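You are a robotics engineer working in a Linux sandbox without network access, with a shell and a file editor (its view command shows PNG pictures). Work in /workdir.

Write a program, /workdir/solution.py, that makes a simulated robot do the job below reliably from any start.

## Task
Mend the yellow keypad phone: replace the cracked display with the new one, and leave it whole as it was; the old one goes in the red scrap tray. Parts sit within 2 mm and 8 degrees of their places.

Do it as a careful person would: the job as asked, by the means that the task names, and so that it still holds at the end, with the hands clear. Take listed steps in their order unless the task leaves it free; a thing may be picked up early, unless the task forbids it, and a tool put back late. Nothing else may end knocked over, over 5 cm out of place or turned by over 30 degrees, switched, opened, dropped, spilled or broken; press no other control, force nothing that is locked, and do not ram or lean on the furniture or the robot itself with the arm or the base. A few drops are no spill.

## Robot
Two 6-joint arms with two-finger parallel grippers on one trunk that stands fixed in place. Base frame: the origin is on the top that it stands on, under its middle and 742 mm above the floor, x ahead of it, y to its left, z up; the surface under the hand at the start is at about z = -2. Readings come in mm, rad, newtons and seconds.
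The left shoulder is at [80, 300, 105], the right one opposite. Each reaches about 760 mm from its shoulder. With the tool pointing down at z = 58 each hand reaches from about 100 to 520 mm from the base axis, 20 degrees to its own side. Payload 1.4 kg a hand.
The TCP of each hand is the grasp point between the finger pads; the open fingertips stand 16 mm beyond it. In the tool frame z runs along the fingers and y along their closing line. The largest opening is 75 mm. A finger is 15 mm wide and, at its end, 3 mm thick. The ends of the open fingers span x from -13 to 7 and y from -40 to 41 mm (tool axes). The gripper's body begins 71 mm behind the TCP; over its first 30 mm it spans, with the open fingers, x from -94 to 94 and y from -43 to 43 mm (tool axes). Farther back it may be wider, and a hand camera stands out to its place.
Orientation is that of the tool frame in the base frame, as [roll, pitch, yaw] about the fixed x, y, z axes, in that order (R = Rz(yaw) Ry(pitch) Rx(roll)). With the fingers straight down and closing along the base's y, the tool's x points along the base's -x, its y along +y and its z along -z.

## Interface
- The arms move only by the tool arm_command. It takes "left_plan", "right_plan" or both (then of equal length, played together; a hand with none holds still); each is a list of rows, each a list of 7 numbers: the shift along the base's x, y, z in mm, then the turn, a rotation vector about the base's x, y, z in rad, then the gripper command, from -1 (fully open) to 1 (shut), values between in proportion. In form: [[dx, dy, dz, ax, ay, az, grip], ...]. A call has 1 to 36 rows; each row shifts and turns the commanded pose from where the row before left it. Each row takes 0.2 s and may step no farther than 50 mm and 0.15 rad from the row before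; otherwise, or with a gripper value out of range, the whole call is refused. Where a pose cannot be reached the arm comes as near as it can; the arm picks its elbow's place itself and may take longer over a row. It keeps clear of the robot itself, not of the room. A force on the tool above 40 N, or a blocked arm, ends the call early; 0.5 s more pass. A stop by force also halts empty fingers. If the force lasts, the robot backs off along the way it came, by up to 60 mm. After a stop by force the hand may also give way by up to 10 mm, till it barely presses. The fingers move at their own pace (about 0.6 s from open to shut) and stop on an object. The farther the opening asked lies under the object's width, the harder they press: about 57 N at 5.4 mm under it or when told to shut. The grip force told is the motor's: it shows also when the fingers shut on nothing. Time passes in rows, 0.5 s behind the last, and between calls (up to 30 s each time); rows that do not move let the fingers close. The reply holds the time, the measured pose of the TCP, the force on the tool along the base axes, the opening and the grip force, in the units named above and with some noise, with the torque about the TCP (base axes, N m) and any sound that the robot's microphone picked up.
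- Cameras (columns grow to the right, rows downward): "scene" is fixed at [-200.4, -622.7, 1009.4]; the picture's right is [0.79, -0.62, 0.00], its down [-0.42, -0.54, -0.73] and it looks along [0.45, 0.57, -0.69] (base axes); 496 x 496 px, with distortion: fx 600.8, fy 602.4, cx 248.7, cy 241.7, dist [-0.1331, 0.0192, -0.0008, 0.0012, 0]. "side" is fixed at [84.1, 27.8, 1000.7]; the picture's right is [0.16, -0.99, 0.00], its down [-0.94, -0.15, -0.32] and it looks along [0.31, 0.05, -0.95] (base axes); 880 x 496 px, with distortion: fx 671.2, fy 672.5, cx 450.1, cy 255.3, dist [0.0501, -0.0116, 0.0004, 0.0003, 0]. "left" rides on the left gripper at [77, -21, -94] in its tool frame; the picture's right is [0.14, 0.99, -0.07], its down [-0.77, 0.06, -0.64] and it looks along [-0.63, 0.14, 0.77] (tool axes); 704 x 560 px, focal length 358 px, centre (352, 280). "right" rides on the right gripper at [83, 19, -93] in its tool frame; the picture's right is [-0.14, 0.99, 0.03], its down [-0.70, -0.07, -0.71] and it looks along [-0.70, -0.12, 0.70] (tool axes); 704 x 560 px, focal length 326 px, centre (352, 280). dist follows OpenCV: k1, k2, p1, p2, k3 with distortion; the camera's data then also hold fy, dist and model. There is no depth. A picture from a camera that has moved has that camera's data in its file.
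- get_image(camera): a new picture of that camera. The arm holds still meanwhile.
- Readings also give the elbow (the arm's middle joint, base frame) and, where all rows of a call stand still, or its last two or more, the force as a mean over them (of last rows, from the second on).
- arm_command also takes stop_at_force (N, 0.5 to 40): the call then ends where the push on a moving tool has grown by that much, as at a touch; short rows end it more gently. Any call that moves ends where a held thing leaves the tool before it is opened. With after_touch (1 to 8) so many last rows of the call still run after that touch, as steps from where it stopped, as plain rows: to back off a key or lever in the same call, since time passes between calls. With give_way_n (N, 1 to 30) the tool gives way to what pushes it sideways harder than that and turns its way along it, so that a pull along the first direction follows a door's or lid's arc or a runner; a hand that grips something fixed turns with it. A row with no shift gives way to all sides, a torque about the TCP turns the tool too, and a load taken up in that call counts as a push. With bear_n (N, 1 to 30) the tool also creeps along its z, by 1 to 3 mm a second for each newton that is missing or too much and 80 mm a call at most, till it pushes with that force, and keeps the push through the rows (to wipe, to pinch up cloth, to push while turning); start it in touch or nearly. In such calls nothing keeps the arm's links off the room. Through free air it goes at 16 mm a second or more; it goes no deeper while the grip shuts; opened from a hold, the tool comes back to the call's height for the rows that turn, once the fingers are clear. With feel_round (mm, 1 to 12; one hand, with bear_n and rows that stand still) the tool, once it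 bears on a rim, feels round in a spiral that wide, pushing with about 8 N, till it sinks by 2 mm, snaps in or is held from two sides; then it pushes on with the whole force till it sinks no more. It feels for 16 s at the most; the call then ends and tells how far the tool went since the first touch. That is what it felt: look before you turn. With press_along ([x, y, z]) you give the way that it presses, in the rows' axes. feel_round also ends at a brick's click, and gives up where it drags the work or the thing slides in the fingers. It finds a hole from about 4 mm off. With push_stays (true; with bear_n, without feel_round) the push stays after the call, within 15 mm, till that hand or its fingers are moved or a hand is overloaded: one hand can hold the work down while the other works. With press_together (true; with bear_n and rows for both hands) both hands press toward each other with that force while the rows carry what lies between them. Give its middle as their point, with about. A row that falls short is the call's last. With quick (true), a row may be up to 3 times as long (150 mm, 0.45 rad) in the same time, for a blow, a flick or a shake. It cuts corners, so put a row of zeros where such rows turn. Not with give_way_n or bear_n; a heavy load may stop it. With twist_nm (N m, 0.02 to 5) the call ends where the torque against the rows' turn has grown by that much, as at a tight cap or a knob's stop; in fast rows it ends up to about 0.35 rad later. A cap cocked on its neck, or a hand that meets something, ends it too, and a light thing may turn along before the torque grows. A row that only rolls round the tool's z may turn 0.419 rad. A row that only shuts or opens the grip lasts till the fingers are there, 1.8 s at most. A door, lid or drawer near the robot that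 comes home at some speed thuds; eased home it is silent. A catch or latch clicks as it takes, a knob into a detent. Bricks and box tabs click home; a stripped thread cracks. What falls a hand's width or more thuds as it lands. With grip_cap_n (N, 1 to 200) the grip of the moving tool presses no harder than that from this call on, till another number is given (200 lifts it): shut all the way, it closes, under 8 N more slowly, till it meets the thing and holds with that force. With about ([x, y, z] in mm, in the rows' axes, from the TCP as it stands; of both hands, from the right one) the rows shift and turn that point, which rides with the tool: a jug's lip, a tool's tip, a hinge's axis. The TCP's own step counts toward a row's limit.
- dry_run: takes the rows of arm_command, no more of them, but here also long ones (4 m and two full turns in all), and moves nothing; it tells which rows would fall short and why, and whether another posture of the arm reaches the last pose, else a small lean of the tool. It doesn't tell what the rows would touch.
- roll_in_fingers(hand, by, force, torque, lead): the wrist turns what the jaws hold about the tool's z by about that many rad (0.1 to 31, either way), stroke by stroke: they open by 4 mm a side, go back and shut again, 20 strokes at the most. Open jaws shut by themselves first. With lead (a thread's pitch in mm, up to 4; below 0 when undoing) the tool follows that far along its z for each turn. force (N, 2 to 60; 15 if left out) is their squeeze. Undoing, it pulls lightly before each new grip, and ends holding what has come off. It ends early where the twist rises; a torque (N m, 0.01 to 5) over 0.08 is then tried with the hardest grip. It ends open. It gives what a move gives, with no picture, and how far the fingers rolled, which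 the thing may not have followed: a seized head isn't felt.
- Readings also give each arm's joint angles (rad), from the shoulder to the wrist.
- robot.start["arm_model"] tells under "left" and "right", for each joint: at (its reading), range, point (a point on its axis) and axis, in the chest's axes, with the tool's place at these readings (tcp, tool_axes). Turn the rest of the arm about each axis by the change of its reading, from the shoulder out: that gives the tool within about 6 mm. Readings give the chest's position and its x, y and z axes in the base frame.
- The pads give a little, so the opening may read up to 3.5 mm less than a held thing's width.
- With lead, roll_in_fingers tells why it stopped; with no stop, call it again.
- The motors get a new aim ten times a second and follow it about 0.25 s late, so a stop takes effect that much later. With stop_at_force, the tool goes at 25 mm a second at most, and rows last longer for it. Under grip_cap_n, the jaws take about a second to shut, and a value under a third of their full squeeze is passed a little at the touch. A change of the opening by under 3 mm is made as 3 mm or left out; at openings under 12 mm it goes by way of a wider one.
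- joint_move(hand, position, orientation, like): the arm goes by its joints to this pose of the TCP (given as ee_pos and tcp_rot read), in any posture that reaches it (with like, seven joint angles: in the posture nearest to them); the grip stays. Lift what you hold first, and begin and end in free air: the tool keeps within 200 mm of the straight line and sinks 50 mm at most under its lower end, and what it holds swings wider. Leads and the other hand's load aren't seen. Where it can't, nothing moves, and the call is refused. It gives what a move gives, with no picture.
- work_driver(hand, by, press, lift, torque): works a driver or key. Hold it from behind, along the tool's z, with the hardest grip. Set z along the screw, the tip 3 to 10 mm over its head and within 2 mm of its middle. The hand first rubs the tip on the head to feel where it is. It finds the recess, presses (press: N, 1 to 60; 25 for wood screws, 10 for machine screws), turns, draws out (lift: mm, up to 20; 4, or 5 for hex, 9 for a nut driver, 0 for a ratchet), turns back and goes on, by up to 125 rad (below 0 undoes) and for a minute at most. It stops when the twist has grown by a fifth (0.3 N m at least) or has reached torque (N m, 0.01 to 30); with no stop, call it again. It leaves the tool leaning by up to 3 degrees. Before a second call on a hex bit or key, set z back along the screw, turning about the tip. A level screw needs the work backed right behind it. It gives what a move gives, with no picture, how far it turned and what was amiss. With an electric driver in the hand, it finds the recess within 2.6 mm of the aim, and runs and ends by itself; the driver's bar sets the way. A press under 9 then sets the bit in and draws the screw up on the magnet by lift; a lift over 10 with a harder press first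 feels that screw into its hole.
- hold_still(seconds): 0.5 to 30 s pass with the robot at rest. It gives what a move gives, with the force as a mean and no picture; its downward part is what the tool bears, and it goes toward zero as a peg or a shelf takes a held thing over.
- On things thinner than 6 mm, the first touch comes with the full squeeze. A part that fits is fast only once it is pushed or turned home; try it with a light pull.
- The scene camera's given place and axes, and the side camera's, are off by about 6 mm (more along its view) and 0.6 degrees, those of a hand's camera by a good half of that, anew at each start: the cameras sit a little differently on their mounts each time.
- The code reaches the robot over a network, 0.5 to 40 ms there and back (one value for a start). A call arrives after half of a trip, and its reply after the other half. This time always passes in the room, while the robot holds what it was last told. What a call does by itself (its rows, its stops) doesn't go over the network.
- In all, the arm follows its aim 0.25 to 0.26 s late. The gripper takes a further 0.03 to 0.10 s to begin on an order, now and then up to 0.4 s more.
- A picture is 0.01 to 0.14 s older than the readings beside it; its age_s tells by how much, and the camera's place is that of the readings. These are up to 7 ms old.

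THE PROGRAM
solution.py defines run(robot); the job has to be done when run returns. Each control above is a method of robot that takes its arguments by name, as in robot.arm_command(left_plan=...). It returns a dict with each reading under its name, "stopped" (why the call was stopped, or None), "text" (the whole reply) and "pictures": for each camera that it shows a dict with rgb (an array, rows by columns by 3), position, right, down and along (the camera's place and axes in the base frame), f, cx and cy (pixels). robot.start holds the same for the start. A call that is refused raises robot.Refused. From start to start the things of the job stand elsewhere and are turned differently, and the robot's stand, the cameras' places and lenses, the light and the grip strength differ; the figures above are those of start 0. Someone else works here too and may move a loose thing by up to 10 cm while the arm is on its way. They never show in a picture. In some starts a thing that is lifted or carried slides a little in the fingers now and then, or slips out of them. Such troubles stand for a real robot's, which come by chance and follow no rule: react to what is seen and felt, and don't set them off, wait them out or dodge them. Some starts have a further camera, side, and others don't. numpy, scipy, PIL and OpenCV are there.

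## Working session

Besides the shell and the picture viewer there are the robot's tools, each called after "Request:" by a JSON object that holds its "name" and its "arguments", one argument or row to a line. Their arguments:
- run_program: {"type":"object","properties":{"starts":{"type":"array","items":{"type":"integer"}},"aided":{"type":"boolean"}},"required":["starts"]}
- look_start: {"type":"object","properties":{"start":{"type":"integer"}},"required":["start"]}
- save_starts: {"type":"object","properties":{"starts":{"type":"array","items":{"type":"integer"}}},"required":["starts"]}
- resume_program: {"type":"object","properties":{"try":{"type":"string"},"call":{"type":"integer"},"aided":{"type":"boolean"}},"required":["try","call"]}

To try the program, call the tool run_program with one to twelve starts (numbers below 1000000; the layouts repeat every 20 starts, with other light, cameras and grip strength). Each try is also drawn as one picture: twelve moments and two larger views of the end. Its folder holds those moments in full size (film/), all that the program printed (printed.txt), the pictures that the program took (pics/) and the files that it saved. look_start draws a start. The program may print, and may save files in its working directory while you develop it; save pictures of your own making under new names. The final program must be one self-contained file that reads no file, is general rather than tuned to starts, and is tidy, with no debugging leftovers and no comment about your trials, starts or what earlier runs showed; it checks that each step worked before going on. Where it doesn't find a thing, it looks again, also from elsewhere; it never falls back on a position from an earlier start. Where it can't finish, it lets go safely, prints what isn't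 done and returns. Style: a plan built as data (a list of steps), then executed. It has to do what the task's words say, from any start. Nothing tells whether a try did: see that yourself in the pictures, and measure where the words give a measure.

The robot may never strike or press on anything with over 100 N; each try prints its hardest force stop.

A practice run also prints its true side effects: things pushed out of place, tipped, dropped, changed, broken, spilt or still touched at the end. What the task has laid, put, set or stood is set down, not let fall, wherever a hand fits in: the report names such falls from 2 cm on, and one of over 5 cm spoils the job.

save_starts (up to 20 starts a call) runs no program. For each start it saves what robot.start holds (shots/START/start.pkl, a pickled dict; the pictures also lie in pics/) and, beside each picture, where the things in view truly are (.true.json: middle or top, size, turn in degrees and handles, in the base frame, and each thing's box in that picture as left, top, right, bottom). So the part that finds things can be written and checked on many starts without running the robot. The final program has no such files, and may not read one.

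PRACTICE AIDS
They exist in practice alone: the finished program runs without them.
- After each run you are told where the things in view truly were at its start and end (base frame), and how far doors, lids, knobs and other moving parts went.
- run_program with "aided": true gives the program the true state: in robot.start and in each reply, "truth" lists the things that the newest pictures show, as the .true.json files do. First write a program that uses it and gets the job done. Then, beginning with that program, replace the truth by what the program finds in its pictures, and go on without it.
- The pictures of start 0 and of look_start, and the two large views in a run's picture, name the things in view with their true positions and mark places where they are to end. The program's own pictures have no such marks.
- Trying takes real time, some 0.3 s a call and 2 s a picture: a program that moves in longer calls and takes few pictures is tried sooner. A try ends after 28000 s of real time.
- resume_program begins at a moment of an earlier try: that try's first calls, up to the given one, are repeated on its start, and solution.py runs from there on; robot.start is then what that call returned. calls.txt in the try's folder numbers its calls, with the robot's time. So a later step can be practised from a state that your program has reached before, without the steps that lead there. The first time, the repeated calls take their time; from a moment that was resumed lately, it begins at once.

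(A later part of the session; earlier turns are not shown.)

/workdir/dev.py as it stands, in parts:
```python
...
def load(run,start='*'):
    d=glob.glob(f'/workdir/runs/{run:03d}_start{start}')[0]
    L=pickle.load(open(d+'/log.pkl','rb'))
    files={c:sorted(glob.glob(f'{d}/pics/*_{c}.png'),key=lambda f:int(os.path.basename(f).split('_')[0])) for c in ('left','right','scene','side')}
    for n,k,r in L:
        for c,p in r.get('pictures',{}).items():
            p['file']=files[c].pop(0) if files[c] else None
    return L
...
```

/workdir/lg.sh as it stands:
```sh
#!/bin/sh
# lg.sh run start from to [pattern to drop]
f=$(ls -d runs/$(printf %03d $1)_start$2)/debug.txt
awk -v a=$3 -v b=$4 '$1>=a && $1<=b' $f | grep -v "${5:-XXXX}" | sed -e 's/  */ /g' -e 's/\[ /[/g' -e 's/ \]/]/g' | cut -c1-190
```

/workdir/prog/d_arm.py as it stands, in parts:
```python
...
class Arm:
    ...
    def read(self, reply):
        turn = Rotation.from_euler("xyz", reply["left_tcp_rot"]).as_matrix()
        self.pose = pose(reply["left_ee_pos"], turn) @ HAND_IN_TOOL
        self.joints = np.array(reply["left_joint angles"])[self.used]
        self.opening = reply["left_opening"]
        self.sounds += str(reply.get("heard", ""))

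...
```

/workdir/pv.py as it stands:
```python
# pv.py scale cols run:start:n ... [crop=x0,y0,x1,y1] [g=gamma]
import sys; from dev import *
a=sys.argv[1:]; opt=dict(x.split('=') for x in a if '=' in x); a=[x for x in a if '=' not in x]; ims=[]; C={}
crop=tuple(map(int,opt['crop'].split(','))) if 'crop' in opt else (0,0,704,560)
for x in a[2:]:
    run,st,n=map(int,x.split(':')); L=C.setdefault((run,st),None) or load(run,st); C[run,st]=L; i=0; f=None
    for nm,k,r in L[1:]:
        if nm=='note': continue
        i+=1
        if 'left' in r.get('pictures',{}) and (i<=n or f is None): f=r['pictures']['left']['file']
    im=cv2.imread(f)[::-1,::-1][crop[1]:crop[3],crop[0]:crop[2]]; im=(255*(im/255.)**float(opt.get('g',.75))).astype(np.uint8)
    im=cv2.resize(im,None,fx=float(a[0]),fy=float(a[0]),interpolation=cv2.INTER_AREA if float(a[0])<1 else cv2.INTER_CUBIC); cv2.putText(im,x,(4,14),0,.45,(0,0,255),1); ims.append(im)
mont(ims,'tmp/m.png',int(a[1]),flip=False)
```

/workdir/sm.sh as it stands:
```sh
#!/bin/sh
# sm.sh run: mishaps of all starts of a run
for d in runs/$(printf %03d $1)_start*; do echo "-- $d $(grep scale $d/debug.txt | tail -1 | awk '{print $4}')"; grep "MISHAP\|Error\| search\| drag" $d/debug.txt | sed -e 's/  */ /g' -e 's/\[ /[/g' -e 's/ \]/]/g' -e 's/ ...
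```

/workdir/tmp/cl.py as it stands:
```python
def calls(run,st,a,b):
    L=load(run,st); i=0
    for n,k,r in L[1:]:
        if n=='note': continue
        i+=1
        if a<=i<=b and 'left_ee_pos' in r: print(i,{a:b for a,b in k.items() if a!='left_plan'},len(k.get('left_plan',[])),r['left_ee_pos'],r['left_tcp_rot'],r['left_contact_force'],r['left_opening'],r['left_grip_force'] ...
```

Request:
{"name": "run_program", "arguments": {
  "starts": [20,21,22,24,26,27,28,29]
}}

```text
start 20: the program ran to its end; ended at 746 s after 410 calls; force stops 0; side effects: none; picture: runs/051_start20/film.png
truly, at the start (base frame, mm): new display middle [440.0, 91.0, 11.0], turned -90.0 degrees; keypad phone front middle [360.0, 244.0, 27.0], turned -86.0 degrees; yellow phone cover middle [360.0, 244.0, 31.0], turned -86.0 degrees; red scrap tray top [424.0, 398.0, 2.0], turned -93.0 degrees; small main board middle [445.0, -197.0, 11.0], turned -86.0 degrees; small phone frame middle [333.0, -206.0, 11.0], turned -86.0 degrees; red scrap tray middle [424.0, 398.0, 9.0], turned -93.0 degrees; rear camera middle [503.0, -211.0, 12.0], turned -86.0 degrees; blue parts mat middle [391.0, -150.0, 4.0], turned -86.0 degrees; phone earpiece middle [500.0, -165.0, 11.0], turned -86.0 degrees; sim reader middle [380.0, -128.0, 11.0], turned -86.0 degrees; large shield middle [441.0, -126.0, 11.0], turned -86.0 degrees; vibration motor middle [328.0, -132.0, 11.0], turned -86.0 degrees; front camera middle [497.0, -119.0, 11.0], turned -86.0 degrees; leaflet middle [638.0, 277.0, 128.0], turned -85.0 degrees; memory card reader middle [377.0, -82.0, 11.0], turned -86.0 degrees
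truly, at the end (base frame, mm): new display middle [440.0, 91.0, 11.0], turned -90.0 degrees; key mat middle [336.0, 242.0, 26.0], turned -86.0 degrees; keypad phone front middle [360.0, 244.0, 27.0], turned -86.0 degrees; speaker module middle [209.0, 219.0, 1.0], turned -86.0 degrees; antenna module middle [251.0, 224.0, 1.0], turned -86.0 degrees; yellow phone cover middle [303.0, 353.0, 5.0], turned -86.0 degrees; cracked display middle [380.0, 245.0, 26.0], turned -86.0 degrees; red scrap tray top [424.0, 398.0, 2.0], turned -93.0 degrees; small main board middle [445.0, -197.0, 11.0], turned -86.0 degrees; small phone frame middle [333.0, -206.0, 11.0], turned -86.0 degrees; rear camera middle [503.0, -211.0, 12.0], turned -86.0 degrees; blue parts mat middle [391.0, -150.0, 4.0], turned -86.0 degrees; phone earpiece middle [500.0, -165.0, 11.0], turned -86.0 degrees; sim reader middle [380.0, -128.0, 11.0], turned -86.0 degrees; large shield middle [441.0, -126.0, 11.0], turned -86.0 degrees; vibration motor middle [328.0, -132.0, 11.0], turned -86.0 degrees
park cradle: the cradle slipped
park cradle: the phone has come out of the jig
park cradle: the arm stopped (stopped in row 4 (left hand): the held thing left the tool; the commanded pose is now the measured one)
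park board: the jig was not recognised
park board: the jig was not recognised
park board: the jig was not recognised
park board: the jig was not recognised
park board: the jig was not recognised
park board: the jig was not recognised
park board: the jig was not recognised
park board: the jig was not recognised
park board: the jig was not recognised
park board: the jig was not recognised
Not done: park board, scrap cracked display, lay_in new display, mount board, snap_on cradle, snap_on speaker, snap_on antenna, snap_on cover

start 21: the program ran to its end; ended at 929 s after 492 calls; force stops 0; side effects: kp battery is still touched; picture: runs/051_start21/film.png
truly, at the start (base frame, mm): new display middle [338.0, -2.0, 11.0], turned -84.0 degrees; keypad phone front middle [314.0, 113.0, 26.0], turned -95.0 degrees; yellow phone cover middle [314.0, 113.0, 30.0], turned -95.0 degrees; red scrap tray top [433.0, 250.0, 2.0], turned -82.0 degrees; phone earpiece middle [387.0, -313.0, 11.0], turned -95.0 degrees; front camera middle [391.0, -266.0, 11.0], turned -95.0 degrees; red scrap tray middle [433.0, 250.0, 8.0], turned -82.0 degrees; rear camera middle [382.0, -359.0, 11.0], turned -95.0 degrees; headphone jack middle [395.0, -222.0, 11.0], turned -95.0 degrees; large shield middle [335.0, -265.0, 10.0], turned -95.0 degrees; small main board middle [328.0, -336.0, 10.0], turned -95.0 degrees; small shield middle [340.0, -215.0, 10.0], turned -95.0 degrees; sim reader middle [274.0, -257.0, 11.0], turned -95.0 degrees; blue parts mat middle [282.0, -280.0, 3.0], turned -95.0 degrees; memory card reader middle [279.0, -211.0, 11.0], turned -95.0 degrees; vibration motor middle [223.0, -253.0, 11.0], turned -95.0 degrees
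truly, at the end (base frame, mm): new display middle [334.0, 112.0, 25.0], turned -96.0 degrees; long circuit board middle [314.0, 113.0, 28.0], turned -96.0 degrees; blue phone battery middle [206.0, 197.0, 95.0], turned -143.0 degrees; keypad phone front middle [314.0, 113.0, 26.0], turned -95.0 degrees; speaker module middle [174.0, 114.0, 1.0], turned -96.0 degrees; antenna module middle [214.0, 122.0, 1.0], turned -96.0 degrees; battery cradle middle [193.0, 193.0, 0.0], turned -95.0 degrees; yellow phone cover middle [314.0, 224.0, 5.0], turned -96.0 degrees; cracked display middle [436.0, 250.0, 4.0], turned -78.0 degrees; red scrap tray top [433.0, 250.0, 2.0], turned -82.0 degrees; phone earpiece middle [387.0, -313.0, 11.0], turned -95.0 degrees; front camera middle [391.0, -266.0, 11.0], turned -95.0 degrees; rear camera middle [382.0, -359.0, 11.0], turned -95.0 degrees; headphone jack middle [395.0, -222.0, 11.0], turned -95.0 degrees; large shield middle [335.0, -265.0, 10.0], turned -95.0 degrees; small main board middle [328.0, -336.0, 10.0], turned -95.0 degrees
park cradle: the cradle slipped
snap_on cradle: the fingers missed the cradle
snap_on cradle: the fingers missed the cradle
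snap_on cradle: the fingers missed the cradle
snap_on cradle: the fingers missed the cradle
snap_on cradle: the fingers missed the cradle
snap_on cradle: the fingers missed the cradle
snap_on cradle: the fingers missed the cradle
snap_on cradle: the fingers missed the cradle
snap_on cradle: the fingers missed the cradle
snap_on cradle: the fingers missed the cradle
Not done: snap_on cradle, snap_on speaker, snap_on antenna, snap_on cover

start 22: the program ran to its end; ended at 947 s after 470 calls; force stops 0; side effects: none; picture: runs/051_start22/film.png
truly, at the start (base frame, mm): new display middle [426.0, -15.0, 5.0], turned -95.0 degrees; keypad phone front middle [366.0, 121.0, 20.0], turned -97.0 degrees; yellow phone cover middle [366.0, 121.0, 24.0], turned -97.0 degrees; red scrap tray top [454.0, 276.0, -4.0], turned -106.0 degrees; phone earpiece middle [431.0, -306.0, 4.0], turned -97.0 degrees; large shield middle [378.0, -259.0, 4.0], turned -97.0 degrees; front camera middle [437.0, -262.0, 4.0], turned -97.0 degrees; small main board middle [370.0, -326.0, 4.0], turned -97.0 degrees; rear camera middle [426.0, -350.0, 5.0], turned -97.0 degrees; red scrap tray middle [454.0, 276.0, 2.0], turned -106.0 degrees; headphone jack middle [442.0, -221.0, 4.0], turned -97.0 degrees; small shield middle [384.0, -211.0, 4.0], turned -97.0 degrees; sim reader middle [315.0, -249.0, 4.0], turned -97.0 degrees; blue parts mat middle [322.0, -271.0, -3.0], turned -97.0 degrees; memory card reader middle [321.0, -205.0, 4.0], turned -97.0 degrees; vibration motor middle [262.0, -243.0, 4.0], turned -97.0 degrees
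truly, at the end (base frame, mm): new display middle [387.0, 119.0, 19.0], turned -97.0 degrees; keypad phone front middle [366.0, 121.0, 20.0], turned -97.0 degrees; yellow phone cover middle [366.0, 121.0, 24.0], turned -97.0 degrees; cracked display middle [458.0, 279.0, -2.0], turned -106.0 degrees; red scrap tray top [454.0, 276.0, -4.0], turned -106.0 degrees; phone earpiece middle [431.0, -306.0, 4.0], turned -97.0 degrees; large shield middle [378.0, -259.0, 4.0], turned -97.0 degrees; front camera middle [437.0, -262.0, 4.0], turned -97.0 degrees; small main board middle [370.0, -326.0, 4.0], turned -97.0 degrees; rear camera middle [426.0, -350.0, 5.0], turned -97.0 degrees; headphone jack middle [442.0, -221.0, 4.0], turned -97.0 degrees; small shield middle [384.0, -211.0, 4.0], turned -97.0 degrees; sim reader middle [315.0, -249.0, 4.0], turned -97.0 degrees; blue parts mat middle [322.0, -271.0, -3.0], turned -97.0 degrees; memory card reader middle [321.0, -205.0, 4.0], turned -97.0 degrees; vibration motor middle [262.0, -243.0, 4.0], turned -97.0 degrees
The phone is mended and the cracked display lies in the tray.

start 24: the program ran to its end; ended at 1393 s after 660 calls; force stops 0; side effects: none; picture: runs/051_start24/film.png
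truly, at the start (base frame, mm): new display middle [439.0, 1.0, 6.0], turned -102.0 degrees; keypad phone front middle [339.0, 134.0, 21.0], turned -93.0 degrees; yellow phone cover middle [339.0, 134.0, 25.0], turned -93.0 degrees; red scrap tray top [410.0, 295.0, -4.0], turned -95.0 degrees; red scrap tray middle [410.0, 295.0, 3.0], turned -95.0 degrees; small main board middle [379.0, -316.0, 4.0], turned -93.0 degrees; phone earpiece middle [439.0, -289.0, 4.0], turned -93.0 degrees; large shield middle [382.0, -242.0, 4.0], turned -93.0 degrees; rear camera middle [437.0, -338.0, 5.0], turned -93.0 degrees; front camera middle [441.0, -240.0, 4.0], turned -93.0 degrees; blue parts mat middle [327.0, -261.0, -3.0], turned -93.0 degrees; sim reader middle [318.0, -237.0, 4.0], turned -93.0 degrees; small shield middle [384.0, -189.0, 4.0], turned -93.0 degrees; headphone jack middle [443.0, -194.0, 4.0], turned -93.0 degrees; memory card reader middle [320.0, -188.0, 4.0], turned -93.0 degrees; small phone frame middle [261.0, -313.0, 4.0], turned -93.0 degrees
truly, at the end (base frame, mm): new display middle [360.0, 133.0, 20.0], turned -92.0 degrees; keypad phone front middle [339.0, 134.0, 21.0], turned -93.0 degrees; yellow phone cover middle [339.0, 134.0, 25.0], turned -93.0 degrees; cracked display middle [414.0, 295.0, -2.0], turned -93.0 degrees; red scrap tray top [410.0, 295.0, -4.0], turned -95.0 degrees; small main board middle [379.0, -316.0, 4.0], turned -93.0 degrees; phone earpiece middle [439.0, -289.0, 4.0], turned -93.0 degrees; large shield middle [382.0, -242.0, 4.0], turned -93.0 degrees; rear camera middle [437.0, -338.0, 5.0], turned -93.0 degrees; front camera middle [441.0, -240.0, 4.0], turned -93.0 degrees; blue parts mat middle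 [327.0, -261.0, -3.0], turned -93.0 degrees; sim reader middle [318.0, -237.0, 4.0], turned -93.0 degrees; small shield middle [384.0, -189.0, 4.0], turned -93.0 degrees; headphone jack middle [443.0, -194.0, 4.0], turned -93.0 degrees; memory card reader middle [320.0, -188.0, 4.0], turned -93.0 degrees; small phone frame middle [261.0, -313.0, 4.0], turned -93.0 degrees
park cradle: the cradle slipped
lay_in new display: the fingers do not come to rest beside the new display
lay_in new display: the fingers do not come to rest beside the new display
lay_in new display: the fingers do not come to rest beside the new display
mount board: the board is not in its seat
snap_on cradle: the fingers missed the cradle
The phone is mended and the cracked display lies in the tray.

start 26: the program ran to its end; ended at 454 s after 254 calls; force stops 0; side effects: none; picture: runs/051_start26/film.png
truly, at the start (base frame, mm): new display middle [341.0, 32.0, 9.0], turned -82.0 degrees; keypad phone front middle [228.0, 170.0, 25.0], turned -76.0 degrees; yellow phone cover middle [228.0, 170.0, 30.0], turned -76.0 degrees; red scrap tray top [297.0, 329.0, -1.0], turned -81.0 degrees; red scrap tray middle [297.0, 329.0, 5.0], turned -81.0 degrees; small main board middle [390.0, -250.0, 8.0], turned -76.0 degrees; rear camera middle [451.0, -254.0, 9.0], turned -76.0 degrees; phone earpiece middle [440.0, -208.0, 8.0], turned -76.0 degrees; large shield middle [373.0, -181.0, 8.0], turned -76.0 degrees; blue parts mat middle [326.0, -213.0, 1.0], turned -76.0 degrees; small phone frame middle [277.0, -279.0, 9.0], turned -76.0 degrees; leaflet middle [477.0, 281.0, 123.0], turned -79.0 degrees; front camera middle [429.0, -163.0, 9.0], turned -76.0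 degrees; sim reader middle [311.0, -193.0, 8.0], turned -76.0 degrees; vibration motor middle [259.0, -206.0, 8.0], turned -76.0 degrees; small shield middle [361.0, -131.0, 8.0], turned -76.0 degrees
truly, at the end (base frame, mm): new display middle [341.0, 32.0, 9.0], turned -82.0 degrees; long circuit board middle [227.0, 170.0, 28.0], turned -76.0 degrees; blue phone battery middle [241.0, 163.0, 32.0], turned -77.0 degrees; keypad phone front middle [228.0, 170.0, 25.0], turned -76.0 degrees; speaker module middle [91.0, 132.0, -2.0], turned -76.0 degrees; antenna module middle [120.0, 135.0, -2.0], turned -76.0 degrees; battery cradle middle [241.0, 162.0, 30.0], turned -78.0 degrees; yellow phone cover middle [222.0, -50.0, 10.0], turned -82.0 degrees; red scrap tray top [297.0, 329.0, -1.0], turned -81.0 degrees; small main board middle [390.0, -250.0, 8.0], turned -76.0 degrees; rear camera middle [451.0, -254.0, 9.0], turned -76.0 degrees; phone earpiece middle [440.0, -208.0, 8.0], turned -76.0 degrees; large shield middle [373.0, -181.0, 8.0], turned -76.0 degrees; blue parts mat middle [326.0, -213.0, 1.0], turned -76.0 degrees; small phone frame middle [277.0, -279.0, 9.0], turned -76.0 degrees; front camera middle [429.0, -163.0, 9.0], turned -76.0 degrees
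park cradle: there is no room for the cradle
park cradle: there is no room for the cradle
park cradle: there is no room for the cradle
park cradle: there is no room for the cradle
park cradle: there is no room for the cradle
park cradle: there is no room for the cradle
park cradle: there is no room for the cradle
park cradle: there is no room for the cradle
park cradle: there is no room for the cradle
park cradle: there is no room for the cradle
Not done: park cradle, park board, scrap cracked display, lay_in new display, mount board, snap_on cradle, snap_on speaker, snap_on antenna, snap_on cover

start 27: the program ran to its end; ended at 884 s after 559 calls; force stops 0; side effects: none; picture: runs/051_start27/film.png
truly, at the start (base frame, mm): new display middle [450.0, 43.0, 12.0], turned -78.0 degrees; keypad phone front middle [325.0, 141.0, 31.0], turned -82.0 degrees; yellow phone cover middle [325.0, 141.0, 35.0], turned -82.0 degrees; red scrap tray top [381.0, 315.0, 4.0], turned -80.0 degrees; red scrap tray middle [381.0, 315.0, 10.0], turned -80.0 degrees; small main board middle [449.0, -289.0, 12.0], turned -82.0 degrees; blue parts mat middle [384.0, -249.0, 5.0], turned -82.0 degrees; sim reader middle [371.0, -230.0, 12.0], turned -82.0 degrees; small phone frame middle [322.0, -309.0, 12.0], turned -82.0 degrees; large shield middle [440.0, -222.0, 12.0], turned -82.0 degrees; vibration motor middle [312.0, -238.0, 12.0], turned -82.0 degrees; memory card reader middle [364.0, -186.0, 12.0], turned -82.0 degrees; rear camera middle [516.0, -298.0, 13.0], turned -82.0 degrees; phone earpiece middle [509.0, -253.0, 12.0], turned -82.0 degrees; small shield middle [433.0, -174.0, 12.0], turned -82.0 degrees; front camera middle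 [503.0, -209.0, 13.0], turned -82.0 degrees
truly, at the end (base frame, mm): new display middle [450.0, 43.0, 12.0], turned -78.0 degrees; key mat middle [299.0, 138.0, 30.0], turned -82.0 degrees; long circuit board middle [248.0, 2.0, 11.0], turned -76.0 degrees; blue phone battery middle [157.0, 189.0, 4.0], turned -82.0 degrees; keypad phone front middle [325.0, 141.0, 31.0], turned -82.0 degrees; speaker module middle [168.0, 107.0, 3.0], turned -82.0 degrees; antenna module middle [206.0, 124.0, 3.0], turned -82.0 degrees; battery cradle middle [157.0, 189.0, 2.0], turned -82.0 degrees; yellow phone cover middle [259.0, 256.0, 7.0], turned -82.0 degrees; cracked display middle [383.0, 316.0, 6.0], turned -82.0 degrees; red scrap tray top [381.0, 315.0, 4.0], turned -80.0 degrees; small main board middle [449.0, -289.0, 12.0], turned -82.0 degrees; blue parts mat middle [384.0, -249.0, 5.0], turned -82.0 degrees; grey parts mat middle [356.0, -6.0, 5.0], turned -78.0 degrees; sim reader middle [371.0, -230.0, 12.0], turned -82.0 degrees; small phone frame middle [322.0, -309.0, 12.0], turned -82.0 degrees
scrap cracked display: the scrap tray does not stay in sight
scrap cracked display: the scrap tray does not stay in sight
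scrap cracked display: the scrap tray was not found
scrap cracked display: the scrap tray was not found
scrap cracked display: the scrap tray was not found
scrap cracked display: the scrap tray was not found
scrap cracked display: the scrap tray was not found
scrap cracked display: the scrap tray was not found
scrap cracked display: the scrap tray was not found
scrap cracked display: the scrap tray was not found
Not done: scrap cracked display, lay_in new display, mount board, snap_on cradle, snap_on speaker, snap_on antenna, snap_on cover

start 28: the program ran to its end; ended at 875 s after 503 calls; force stops 0; side effects: none; picture: runs/051_start28/film.png
truly, at the start (base frame, mm): new display middle [352.0, 80.0, 4.0], turned -83.0 degrees; yellow phone cover middle [236.0, 191.0, 21.0], turned -76.0 degrees; red scrap tray top [287.0, 374.0, -5.0], turned -72.0 degrees; leaflet middle [484.0, 299.0, 118.0], turned -78.0 degrees; small main board middle [405.0, -224.0, 3.0], turned -76.0 degrees; rear camera middle [471.0, -226.0, 4.0], turned -76.0 degrees; small phone frame middle [281.0, -257.0, 3.0], turned -76.0 degrees; phone earpiece middle [461.0, -182.0, 3.0], turned -76.0 degrees; blue parts mat middle [336.0, -191.0, -4.0], turned -76.0 degrees; large shield middle [389.0, -158.0, 3.0], turned -76.0 degrees; sim reader middle [321.0, -173.0, 3.0], turned -76.0 degrees; front camera middle [450.0, -139.0, 3.0], turned -76.0 degrees; vibration motor middle [264.0, -188.0, 3.0], turned -76.0 degrees; small shield middle [377.0, -111.0, 3.0], turned -76.0 degrees; memory card reader middle [310.0, -130.0, 3.0], turned -76.0 degrees; red scrap tray middle [287.0, 374.0, 1.0], turned -72.0 degrees
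truly, at the end (base frame, mm): new display middle [352.0, 80.0, 4.0], turned -83.0 degrees; key mat middle [214.0, 185.0, 17.0], turned -76.0 degrees; long circuit board middle [288.0, -18.0, -2.0], turned -64.0 degrees; blue phone battery middle [186.0, 0.0, 5.0], turned -85.0 degrees; keypad phone front middle [236.0, 191.0, 17.0], turned -76.0 degrees; speaker module middle [243.0, 8.0, 5.0], turned -81.0 degrees; antenna module middle [161.0, 58.0, 5.0], turned -85.0 degrees; battery cradle middle [186.0, 0.0, 3.0], turned -85.0 degrees; yellow phone cover middle [94.0, 143.0, -3.0], turned -76.0 degrees; cracked display middle [255.0, 195.0, 17.0], turned -76.0 degrees; red scrap tray top [287.0, 374.0, -5.0], turned -72.0 degrees; grey parts mat middle [267.0, 42.0, -4.0], turned -83.0 degrees; small main board middle [405.0, -224.0, 3.0], turned -76.0 degrees; rear camera middle [471.0, -226.0, 4.0], turned -76.0 degrees; memory card reader middle [310.0, -130.0, 3.0], turned -76.0 degrees; charging port board middle [203.0, -165.0, 4.0], turned -76.0 degrees
park board: no place stays free for the board
park board: no place stays free for the board
park board: no place stays free for the board
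park board: no rib of the parts mat was found in reach
park board: no rib of the parts mat was found in reach
park board: no rib of the parts mat was found in reach
park board: no rib of the parts mat was found in reach
park board: no rib of the parts mat was found in reach
park board: no rib of the parts mat was found in reach
park board: no rib of the parts mat was found in reach
Not done: park board, scrap cracked display, lay_in new display, mount board, snap_on cradle, snap_on speaker, snap_on antenna, snap_on cover

start 29: the program ran to its end; ended at 912 s after 478 calls; force stops 0; side effects: none; picture: runs/051_start29/film.png
truly, at the start (base frame, mm): new display middle [341.0, 113.0, 10.0], turned -79.0 degrees; yellow phone cover middle [227.0, 232.0, 31.0], turned -76.0 degrees; red scrap tray top [275.0, 414.0, 1.0], turned -74.0 degrees; leaflet middle [503.0, 254.0, 123.0], turned -78.0 degrees; small main board middle [393.0, -188.0, 10.0], turned -76.0 degrees; rear camera middle [451.0, -193.0, 11.0], turned -76.0 degrees; small phone frame middle [285.0, -218.0, 10.0], turned -76.0 degrees; phone earpiece middle [439.0, -146.0, 10.0], turned -76.0 degrees; blue parts mat middle [330.0, -149.0, 3.0], turned -76.0 degrees; large shield middle [374.0, -116.0, 10.0], turned -76.0 degrees; sim reader middle [315.0, -129.0, 10.0], turned -76.0 degrees; front camera middle [427.0, -98.0, 10.0], turned -76.0 degrees; vibration motor middle [266.0, -142.0, 10.0], turned -76.0 degrees; grey parts mat middle [254.0, 66.0, 3.0], turned -79.0 degrees; leaflet middle [649.0, -288.0, 123.0], turned -75.0 degrees; red scrap tray middle [275.0, 414.0, 8.0], turned -74.0 degrees
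truly, at the end (base frame, mm): new display middle [248.0, 237.0, 26.0], turned -76.0 degrees; keypad phone front middle [227.0, 232.0, 27.0], turned -76.0 degrees; yellow phone cover middle [227.0, 232.0, 31.0], turned -76.0 degrees; cracked display middle [278.0, 417.0, 3.0], turned -76.0 degrees; red scrap tray top [275.0, 414.0, 1.0], turned -74.0 degrees; small main board middle [393.0, -188.0, 10.0], turned -76.0 degrees; rear camera middle [451.0, -193.0, 11.0], turned -76.0 degrees; grey parts mat middle [254.0, 66.0, 3.0], turned -79.0 degrees; small phone frame middle [285.0, -218.0, 10.0], turned -76.0 degrees; phone earpiece middle [439.0, -146.0, 10.0], turned -76.0 degrees; blue parts mat middle [330.0, -149.0, 3.0], turned -76.0 degrees; large shield middle [374.0, -116.0, 10.0], turned -76.0 degrees; sim reader middle [315.0, -129.0, 10.0], turned -76.0 degrees; front camera middle [427.0, -98.0, 10.0], turned -76.0 degrees; vibration motor middle [266.0, -142.0, 10.0], turned -76.0 degrees; red scrap tray middle [275.0, 414.0, 8.0], turned -74.0 degrees
The phone is mended and the cracked display lies in the tray.
```

```bash
cd /workdir && ./sm.sh 51
```

```text
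-- runs/051_start20 0.9865
182 317  the cradle slipped 
188 325 drag from [-3. 0. 32. 0. 0. 0.] 12.0 by [0. -3.] 12.0
200 352 drag from [-3. -0. 32. 0. 0. 0.] 12.0 by [-8. 6.] 12.0
225 397  the phone has come out of the jig [0.9, 0.92, 0.4, 0.92]
287 510  the arm stopped the held thing left the tool
293 517 drag from [-8. 1. 31. 0. 0. -1.] 12.0 by [-0. -3.] 12.0
306 548 drag from [-8. 0. 32. 0. 0. -1.] 12.0 by [-8. 6.] 12.0
345 631  the jig was not recognised [0.51, 0.51]
352 644  the jig was not recognised [0.51, 0.51]
359 656  the jig was not recognised [0.51, 0.51]
366 668  the jig was not recognised [0.51, 0.51]
373 681  the jig was not recognised [0.52, 0.52]
380 693  the jig was not recognised [0.51, 0.51]
387 705  the jig was not recognised [0.51, 0.51]
-- runs/051_start21 0.9471
186 315  the cradle slipped 
192 322 drag from [1. 2. 33. 0. 0. 0.] 12.0 by [0. -3.] 12.0
205 353 drag from [0. -1. 32. -0. -3. -2.] 12.0 by [-8. -6.] 12.0
356 667  the fingers missed the cradle 
370 694  the fingers missed the cradle 
386 726  the fingers missed the cradle 
402 757  the fingers missed the cradle 
417 785  the fingers missed the cradle 
431 809  the fingers missed the cradle 
445 834  the fingers missed the cradle 
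462 869  the fingers missed the cradle 
477 897  the fingers missed the cradle 
490 926  the fingers missed the cradle 
-- runs/051_start22 0.9744
-- runs/051_start24 1.0002
204 350  the cradle slipped 
210 358 drag from [-1. -0. 34. 1. -3. -0.] 12.0 by [-0. -3.] 12.0
223 388 drag from [-1. -1. 33. 1. -3. -0.] 12.0 by [-8. 6.] 12.0
350 680  the fingers do not come to rest beside the new display 
386 782  the fingers do not come to rest beside the new display 
422 885  the fingers do not come to rest beside the new display 
500 1082  the board is not in its seat 
526 1132  the fingers missed the cradle 
-- runs/051_start26 1.0544
211 364  there is no room for the cradle 
215 371  there is no room for the cradle 
219 378  there is no room for the cradle 
223 385  there is no room for the cradle 
227 392  there is no room for the cradle 
231 400  there is no room for the cradle 
235 407  there is no room for the cradle 
239 414  there is no room for the cradle 
243 421  there is no room for the cradle 
247 429  there is no room for the cradle 
247 429  there is no room for the cradle 
-- runs/051_start27 1.0675
243 452 search scrap tray
251 462 search scrap tray
259 473 search scrap tray
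267 483 search scrap tray
273 490  the scrap tray does not stay in sight 
280 500 search scrap tray
288 510 search scrap tray
296 520 search scrap tray
304 531 search scrap tray
310 538  the scrap tray does not stay in sight 
317 548 search scrap tray
337 574  the scrap tray was not found 
344 586 search scrap tray
350 594 search scrap tray
-- runs/051_start28 0.9199
296 517  no place stays free for the board 
369 640  no place stays free for the board 
442 762  no place stays free for the board 
473 813  no rib of the parts mat was found in reach 
476 818  no rib of the parts mat was found in reach 
479 822  no rib of the parts mat was found in reach 
482 827  no rib of the parts mat was found in reach 
485 831  no rib of the parts mat was found in reach 
488 836  no rib of the parts mat was found in reach 
491 840  no rib of the parts mat was found in reach 
491 840  no rib of the parts mat was found in reach 
-- runs/051_start29 1.0184
```

```bash
cd /workdir && for s in 20 21 24 22 26 27 28 29; do echo "-- $s"; awk '/== park cradle/{c++} c==1' runs/051_start$s/debug.txt | awk '{print} /unsnap|MISHAP/{exit}' | grep "grip \|unsnap\|MISHAP\|HEARD\|see" | tail -4 | sed -e 's/  */ /g' | cut -c1-120; done; python - <<'E'
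exec(open('tmp/base.py').read()); exec(open('tmp/cl.py').read())
calls(51,20,168,182)
E
```

```text
-- 20
168 296 see [0.94] hand-part [20.9 0.17 1.73 0.02 0.08 0.03]
169 297 grip 31.3 39.4
170 297 see [0.94] hand-part [20.91 0.08 1.73 -0.02 0.05 0.02]
181 314 unsnap cradle 11 [0.1, -0.7, -2.9] [0.04, -0.1, 0.02] 
-- 21
177 302 see [0.93] hand-part [20.44 0.14 1.85 -0.04 0.01 0.03]
178 303 grip 29.7 37.7
179 303 see [0.92] hand-part [20.45 0.15 1.84 -0.01 0. 0.03]
185 313 unsnap cradle 6 [-1.2, 0.8, -4.5] [0.02, 0.03, -0.01] 
-- 24
186 323 see [0.94] hand-part [21.09 0.6 1.47 0.07 0.04 -0.02]
187 324 grip 31.9 40.0
188 324 see [0.94] hand-part [21.13 0.19 1.46 -0.06 0.06 -0.06]
203 348 unsnap cradle 15 [0.5, -0.9, -6.4] [0.13, -0.08, -0.07] 
-- 22
169 311 grip 30.8 38.9
170 311 see [0.91] hand-part [21.17 0.2 1.29 -0.06 0.1 0.03]
183 331 HEARD pop None [-4.0, 2.3, -1.6]
183 331 unsnap cradle 13 [2.3, -1.8, -4.8] [-0.09, 0.06, 0.01] pop
-- 26
188 331 grip 34.1 42.3
189 331 see [0.93] hand-part [22.95 0.19 1.45 -0.1 -0.12 -0.09]
208 360 HEARD pop None [0.5, -0.1, -2.0]
208 360 unsnap cradle 19 [1.8, 0.9, -8.8] [-0.12, 0.0, -0.08] pop
-- 27
166 294 grip 34.6 42.5
167 294 see [0.93] hand-part [23.33 0.03 1.72 0.06 0.12 -0.01]
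181 316 HEARD pop None [1.2, -0.6, -2.8]
181 316 unsnap cradle 14 [0.4, 1.0, -8.3] [-0.03, -0.04, -0.03] pop
-- 28
183 322 grip 28.6 36.6
184 322 see [0.91] hand-part [19.86 0.04 1.05 0.15 -0.08 -0.18]
201 348 HEARD pop None [2.7, -0.9, -1.1]
201 348 unsnap cradle 17 [1.1, 0.9, -8.3] [0.06, -0.05, 0.04] pop
-- 29
188 331 grip 32.6 40.5
189 331 see [0.91] hand-part [21.37 0.01 1.46 0.19 0.02 -0.05]
206 357 HEARD pop None [2.4, -0.8, -0.6]
206 357 unsnap cradle 17 [1.4, -0.3, -7.2] [0.09, 0.09, 0.02] pop
169 {'grip_cap_n': 45} 1 [377.6, 246.7, 48.2] [3.105, -0.057, -3.021] [0.4, 0.6, -0.3] 39.4 43.8 
171 {} 5 [376.8, 246.2, 48.7] [3.105, -0.061, -3.023] [-0.1, -0.4, -3.4] 39.4 44.3 
172 {} 5 [376.7, 246.4, 48.8] [3.105, -0.061, -3.023] [-0.3, -0.1, -3.3] 39.4 44.1 
173 {} 5 [376.7, 246.1, 48.8] [3.105, -0.061, -3.023] [1.4, -0.9, -2.2] 39.4 44.0 
174 {} 5 [376.7, 246.2, 48.8] [3.105, -0.061, -3.023] [-0.6, 0.4, -3.8] 39.4 44.3 
175 {} 5 [376.6, 246.2, 49.0] [3.103, -0.061, -3.021] [0.5, -0.4, -4.4] 39.4 43.3 
176 {} 5 [376.7, 246.6, 49.0] [3.105, -0.061, -3.02] [2.1, -0.6, -2.7] 39.4 43.7 
177 {} 5 [376.6, 246.6, 49.2] [3.105, -0.061, -3.02] [1.7, -0.7, -3.4] 39.4 44.4 
178 {} 5 [376.5, 246.6, 49.1] [3.105, -0.061, -3.02] [0.3, -0.8, -3.9] 39.4 44.4 
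179 {} 5 [376.5, 246.6, 49.2] [3.105, -0.061, -3.02] [0.6, -1.4, -3.5] 39.4 44.2 
180 {} 5 [375.8, 246.5, 52.6] [3.105, -0.065, -3.019] [0.1, -0.7, -2.9] 33.0 15.6 
181 {} 5 [371.7, 247.1, 59.9] [3.105, -0.064, -3.023] [-1.6, -0.2, -1.7] 33.0 15.5 
182 {} 11 [377.3, 247.2, 58.9] [3.107, -0.054, -3.023] [1.1, 0.3, -0.5] 33.0 15.3 
```

```bash
cd /workdir && python - <<'E'
exec(open('tmp/base.py').read())
import re
for d in sorted(glob.glob('runs/0[2-5]*_start*')):
    try: txt=open(d+'/debug.txt').read().split('\n')
    except: continue
    run,st=int(d[5:8]),int(d.split('start')[1])
    if run<33: continue
    for i,l in enumerate(txt):
        if 'unsnap cradle' in l:
            w=l.split(); n=int(w[0]); c=int(w[4])
            see=[x for x in txt[:i] if 'hand-part' in x][-1].split('hand-part')[1]
            v=np.array(re.findall(r'-?[\d.]+',see)[:6],float)
            L=[x for x in load(run,st)[1:] if x[0]!='note']
            z0=L[n-c-2][2]['left_ee_pos'][2]; k=v[0]/21.5
            sc=[x for x in txt if ' scale ' in x]; k=float(sc[-1].split()[-1]) if sc else 1
            print(run,st,'k',k,'x %.1f z %.2f'%(v[0]/k,v[2]/k),'w %.1f'%(L[n-c-2][2]['left_opening']-41*k),'pop' if 'pop' in l else 'SLIP',' '.join('%.1f'%(x[2]['left_ee_pos'][2]-z0) for x in L[n-c:n]))
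E
python pv.py 1.3 2 51:21:354 51:21:369 crop=150,150,600,480
```

```text
34 12 k 0.9637 x 22.7 z 1.82 w -1.1 pop 0.8 1.0 1.2 1.7 1.9 2.3 2.7 3.0 27.6
34 4 k 0.9992 x 21.3 z 1.46 w -1.1 pop 0.5 0.7 0.8 1.1 1.6 1.7 1.9 2.1 2.0 2.1 2.5 2.7 2.9 41.3
34 9 k 1.0153 x 21.2 z 1.41 w -1.1 pop 0.1 0.3 0.3 0.6 0.7 0.8 0.9 1.1 1.1 1.2 14.9
36 1 k 0.9497 x 22.4 z 1.88 w -1.2 SLIP 0.4 0.4 0.6 7.8
36 1 k 0.9497 x 21.7 z 1.76 w -1.2 SLIP 0.4 0.7 3.8 8.8
36 1 k 0.9497 x 21.4 z 1.40 w -1.2 pop 0.6 0.4 0.4
36 1 k 0.9497 x 21.5 z 2.04 w -1.2 SLIP 0.4 0.7 0.6 4.0 7.6
36 1 k 0.9497 x 22.0 z 1.18 w -1.2 pop 0.2 0.3
36 1 k 0.9497 x 21.1 z 1.08 w -1.2 pop 0.4 0.5 1.0 1.0
36 1 k 0.9497 x 22.6 z 2.08 w -1.2 SLIP 4.0 6.8
36 1 k 0.9497 x 21.9 z 1.07 w -1.2 pop 0.5 0.7
37 12 k 0.9638 x 21.9 z 1.66 w -1.1 SLIP 0.7 0.8 0.9 1.1 1.2 1.6 1.8 1.8 2.0 17.0
37 12 k 0.9638 x 21.4 z 1.36 w -1.1 pop 0.8 1.0 0.9 5.6
37 13 k 0.9345 x 22.2 z 1.27 w -1.1 pop 0.5 0.6 0.7 0.7 0.8 0.8 0.9 0.9 1.0 1.1 1.2 7.8
37 3 k 1.0146 x 21.6 z 1.61 w -1.1 pop 0.7 0.8 0.8 0.9 1.2 1.3 1.2 1.4 1.5 1.6 1.9 2.0 2.0 2.3 2.4 21.2
37 5 k 0.9502 x 21.7 z 1.39 w -1.1 pop 0.4 0.5 0.6 0.6 0.7 0.8 0.9 1.0 1.1 1.2 1.4 1.5 1.6 1.7 2.0 2.3 2.4 20.8
37 5 k 0.9502 x 20.7 z 1.41 w -1.1 SLIP 2.5 2.8 4.2 4.8 7.0
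50 23 k 1.0125 x 21.0 z 1.21 w -1.2 pop 0.6 0.6 0.7 0.9 0.9 0.8 0.9 0.9 1.1 1.2 7.3
51 20 k 0.9865 x 21.2 z 1.75 w -1.0 SLIP 0.5 0.6 0.6 0.6 0.8 0.8 1.0 0.9 1.0 4.4 11.7
51 20 k 0.9865 x 21.4 z -2.21 w -0.4 pop 0.4 0.5 0.5 0.5 0.6 0.6 0.7 0.7 0.8 0.8 0.8 0.9 1.2 1.2 10.3
51 20 k 0.9865 x 21.1 z -2.44 w -0.4 SLIP 0.8 3.8 3.8 4.2 4.6 8.2
51 21 k 0.9471 x 21.6 z 1.94 w -1.1 SLIP 0.4 0.5 0.6 0.8 1.0 5.5
51 21 k 0.9471 x 22.7 z -1.31 w -0.6 pop 0.6 0.6 0.6 0.7 0.8 0.9 1.2 1.3 1.4 1.7 5.3
51 22 k 0.9744 x 21.7 z 1.32 w -1.1 pop 0.3 0.5 0.5 0.5 0.5 0.6 0.7 0.7 0.7 0.7 0.8 1.0 22.7
51 24 k 1.0002 x 21.1 z 1.46 w -1.0 SLIP 0.6 0.7 0.8 0.8 0.9 1.0 1.1 1.0 1.1 1.3 1.4 1.5 1.9 2.1 14.3
51 24 k 1.0002 x 21.3 z -1.23 w -0.7 pop 0.6 0.6 0.8 0.9 0.9 1.0 1.0 1.1 1.2 1.2 1.2 1.4 1.6 11.3
51 26 k 1.0544 x 21.8 z 1.38 w -0.9 pop 0.6 0.7 0.6 0.6 0.7 0.9 0.9 1.0 1.0 1.1 1.2 1.2 1.2 1.3 1.4 1.5 1.7 2.1 17.0
51 27 k 1.0675 x 21.9 z 1.61 w -1.3 pop 0.5 0.5 0.6 0.6 0.7 0.8 0.8 0.8 0.9 1.0 1.1 1.3 1.4 8.0
51 28 k 0.9199 x 21.6 z 1.14 w -1.1 pop 0.4 0.5 0.5 0.5 0.5 0.6 0.6 0.7 0.7 0.7 0.7 0.8 0.8 0.9 1.0 1.2 11.6
51 29 k 1.0184 x 21.0 z 1.43 w -1.3 pop 0.1 0.2 0.3 0.3 0.3 0.5 0.5 0.6 0.6 0.6 0.8 1.0 1.1 1.1 1.1 1.2 10.1
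```

```bash
cd /workdir && ./lg.sh 51 21 186 240 "travel\|settle" | cut -c1-150 | head -50;  ./lg.sh 51 21 340 372 "travel" | cut -c1-130
```

```text
186 315 !! MISHAP the cradle slipped 
186 315 recover
188 318 grip 39.7 39.6
189 320 == park cradle
189 320 grasp cradle
190 321 grip 44.8 44.6
190 321 approach cradle
192 322 drag from [1. 2. 33. 0. 0. 0.] 12.0 by [0. -3.] 12.0
193 324 grip 16 15.6
196 330 see [0.91] hand [1.88 1.02 51.36 0.01 -0.09 0.45] bias [-1.36 0.29 2.96 1.71 -1.45 1.58]
199 342 lowered [1.31 0.9 -2.02 0.03 -0.37 -0.16]
200 346 recover
203 352 grip 44.8 44.6
203 352 approach cradle
205 353 drag from [0. -1. 32. -0. -3. -2.] 12.0 by [-8. -6.] 12.0
205 353 grip_for [20.36 0. -1.6] False
208 359 see [0.95, 0.9, 0.82] hand-part [18.6 -0.79 17.08 -0.05 -2.69 -0.26] seat [3.84 -0.85 1.54 0. 0. -1.21]
210 365 see [0.94, 0.84, 0.85] hand-part [20.81 0.9 14.39 -0.02 -0.1 -0.11] seat [3.8 -0.86 1.57 0. 0. -1.21]
213 376 grip 29.7 38.2
214 376 see [0.94, 0.85, 0.84] hand-part [21.48 1.29 -1.24 -0.35 0.01 -0.21] seat [3.94 -0.68 1.54 0. 0. -0.86]
214 376 lift cradle
225 393 HEARD pop None [1.9, -0.4, -2.7]
225 393 unsnap cradle 11 [-0.5, 0.4, -5.5] [0.12, -0.11, -0.07] pop
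227 396 parted [0.97, 0.81, 0.91]
228 396 see [0.94, 0.81] hold [22.23 1.45 -1.56 -0.35 1.48 -0.] seat [2.88 -0.28 11.43 0.03 -1.58 -1.2]
228 396 place table [-120. 70.]
230 402 set_down
235 418 lowered [0.05 -0.7 2.56 -0.13 -0.12 0.18]
235 418 release
236 419 grip 50.8 50.9
238 422 see [0.87, 0.88] hand-part [23.93 2.3 14.59 -0.64 0.99 0.28]
238 422 == park board
238 422 grasp board
239 423 grip 50.8 50.9
341 644 lowered [-0.16 -0.09 -0.09 0.01 -0.16 -0.06]
342 644 see [0.94, 0.9] hold [-2.81 0.13 -1.39 -0.13 -1.1 -0.2] seat [0.04 0.16 -0.15 0.06 0.26 -0.16]
342 644 misfit board held [0.04 0.16 -0.15 0.06 0.26 -0.16]
342 644 release
343 645 grip 50.8 51.1
345 647 see [0.96, 0.93] hand-part [-1.76 0.31 7.86 -0.3 -1.1 -0.14] seat [0.01 0.13 -0.01 0. 0. -0.16]
345 647 misfit board free [0.01 0.13 -0.01 0. 0. -0.16]
345 647 == snap_on cradle
345 647 hover cradle
345 647 grasp cradle
346 648 grip 50.8 51.1
346 648 approach cradle
352 660 settle [0.68 0.1 0.38 -0.15 -0.15 -0.01] sag [2.52 -0.61 -9.03 4.87 -1.18 2.66]
353 660 see [0.87, 0.82] hand-part [20.17 -0.22 13.6 -0.13 -0.15 -0.51]
354 666 settle [-0.64 0.02 0.08 -0.03 -0.05 -0.1] sag [1.62 1.35 -10.6 5.07 -1.14 2.84]
355 666 see [0.84, 0.84] hand-part [20.2 0.26 1.72 -0.03 -0.05 -0.03]
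356 667 grip 29.7 34.6
356 667 !! MISHAP the fingers missed the cradle 
356 667 recover
358 670 grip 42.6 42.7
359 673 == snap_on cradle
359 673 hover cradle
359 673 grasp cradle
360 674 grip 50.8 50.6
360 674 approach cradle
363 677 LOST cradle [0.22, 0.23, 0.29, 0.18]
363 677 spot cradle 0.87 0.87 [-119.79 65.33 2.89 0. 0. 17.75]
366 688 settle [0.42 0.92 0.97 0.07 -0.1 0.02] sag [3.45 3.02 -9.34 2.69 -2.29 4.39]
367 688 see [0.82, 0.82] hand-part [21.25 2.45 14.43 0.06 -0.11 0.13]
368 693 settle [-0.18 -0.42 0.21 0.05 -0.04 0.13] sag [1.97 3.63 -9.23 2.22 -2.89 1.57]
369 693 see [0.82, 0.82] hand-part [20.45 -0.31 1.76 0.03 -0.05 0.19]
370 694 grip 29.7 31.7
370 694 !! MISHAP the fingers missed the cradle 
370 694 recover
372 697 grip 39.7 39.6
```

```bash
cd /workdir && python pv.py 1.2 3 51:21:177 51:21:192 51:21:205 51:21:238 51:21:355 51:21:369 crop=200,150,550,450
```

```text
(no output)
```

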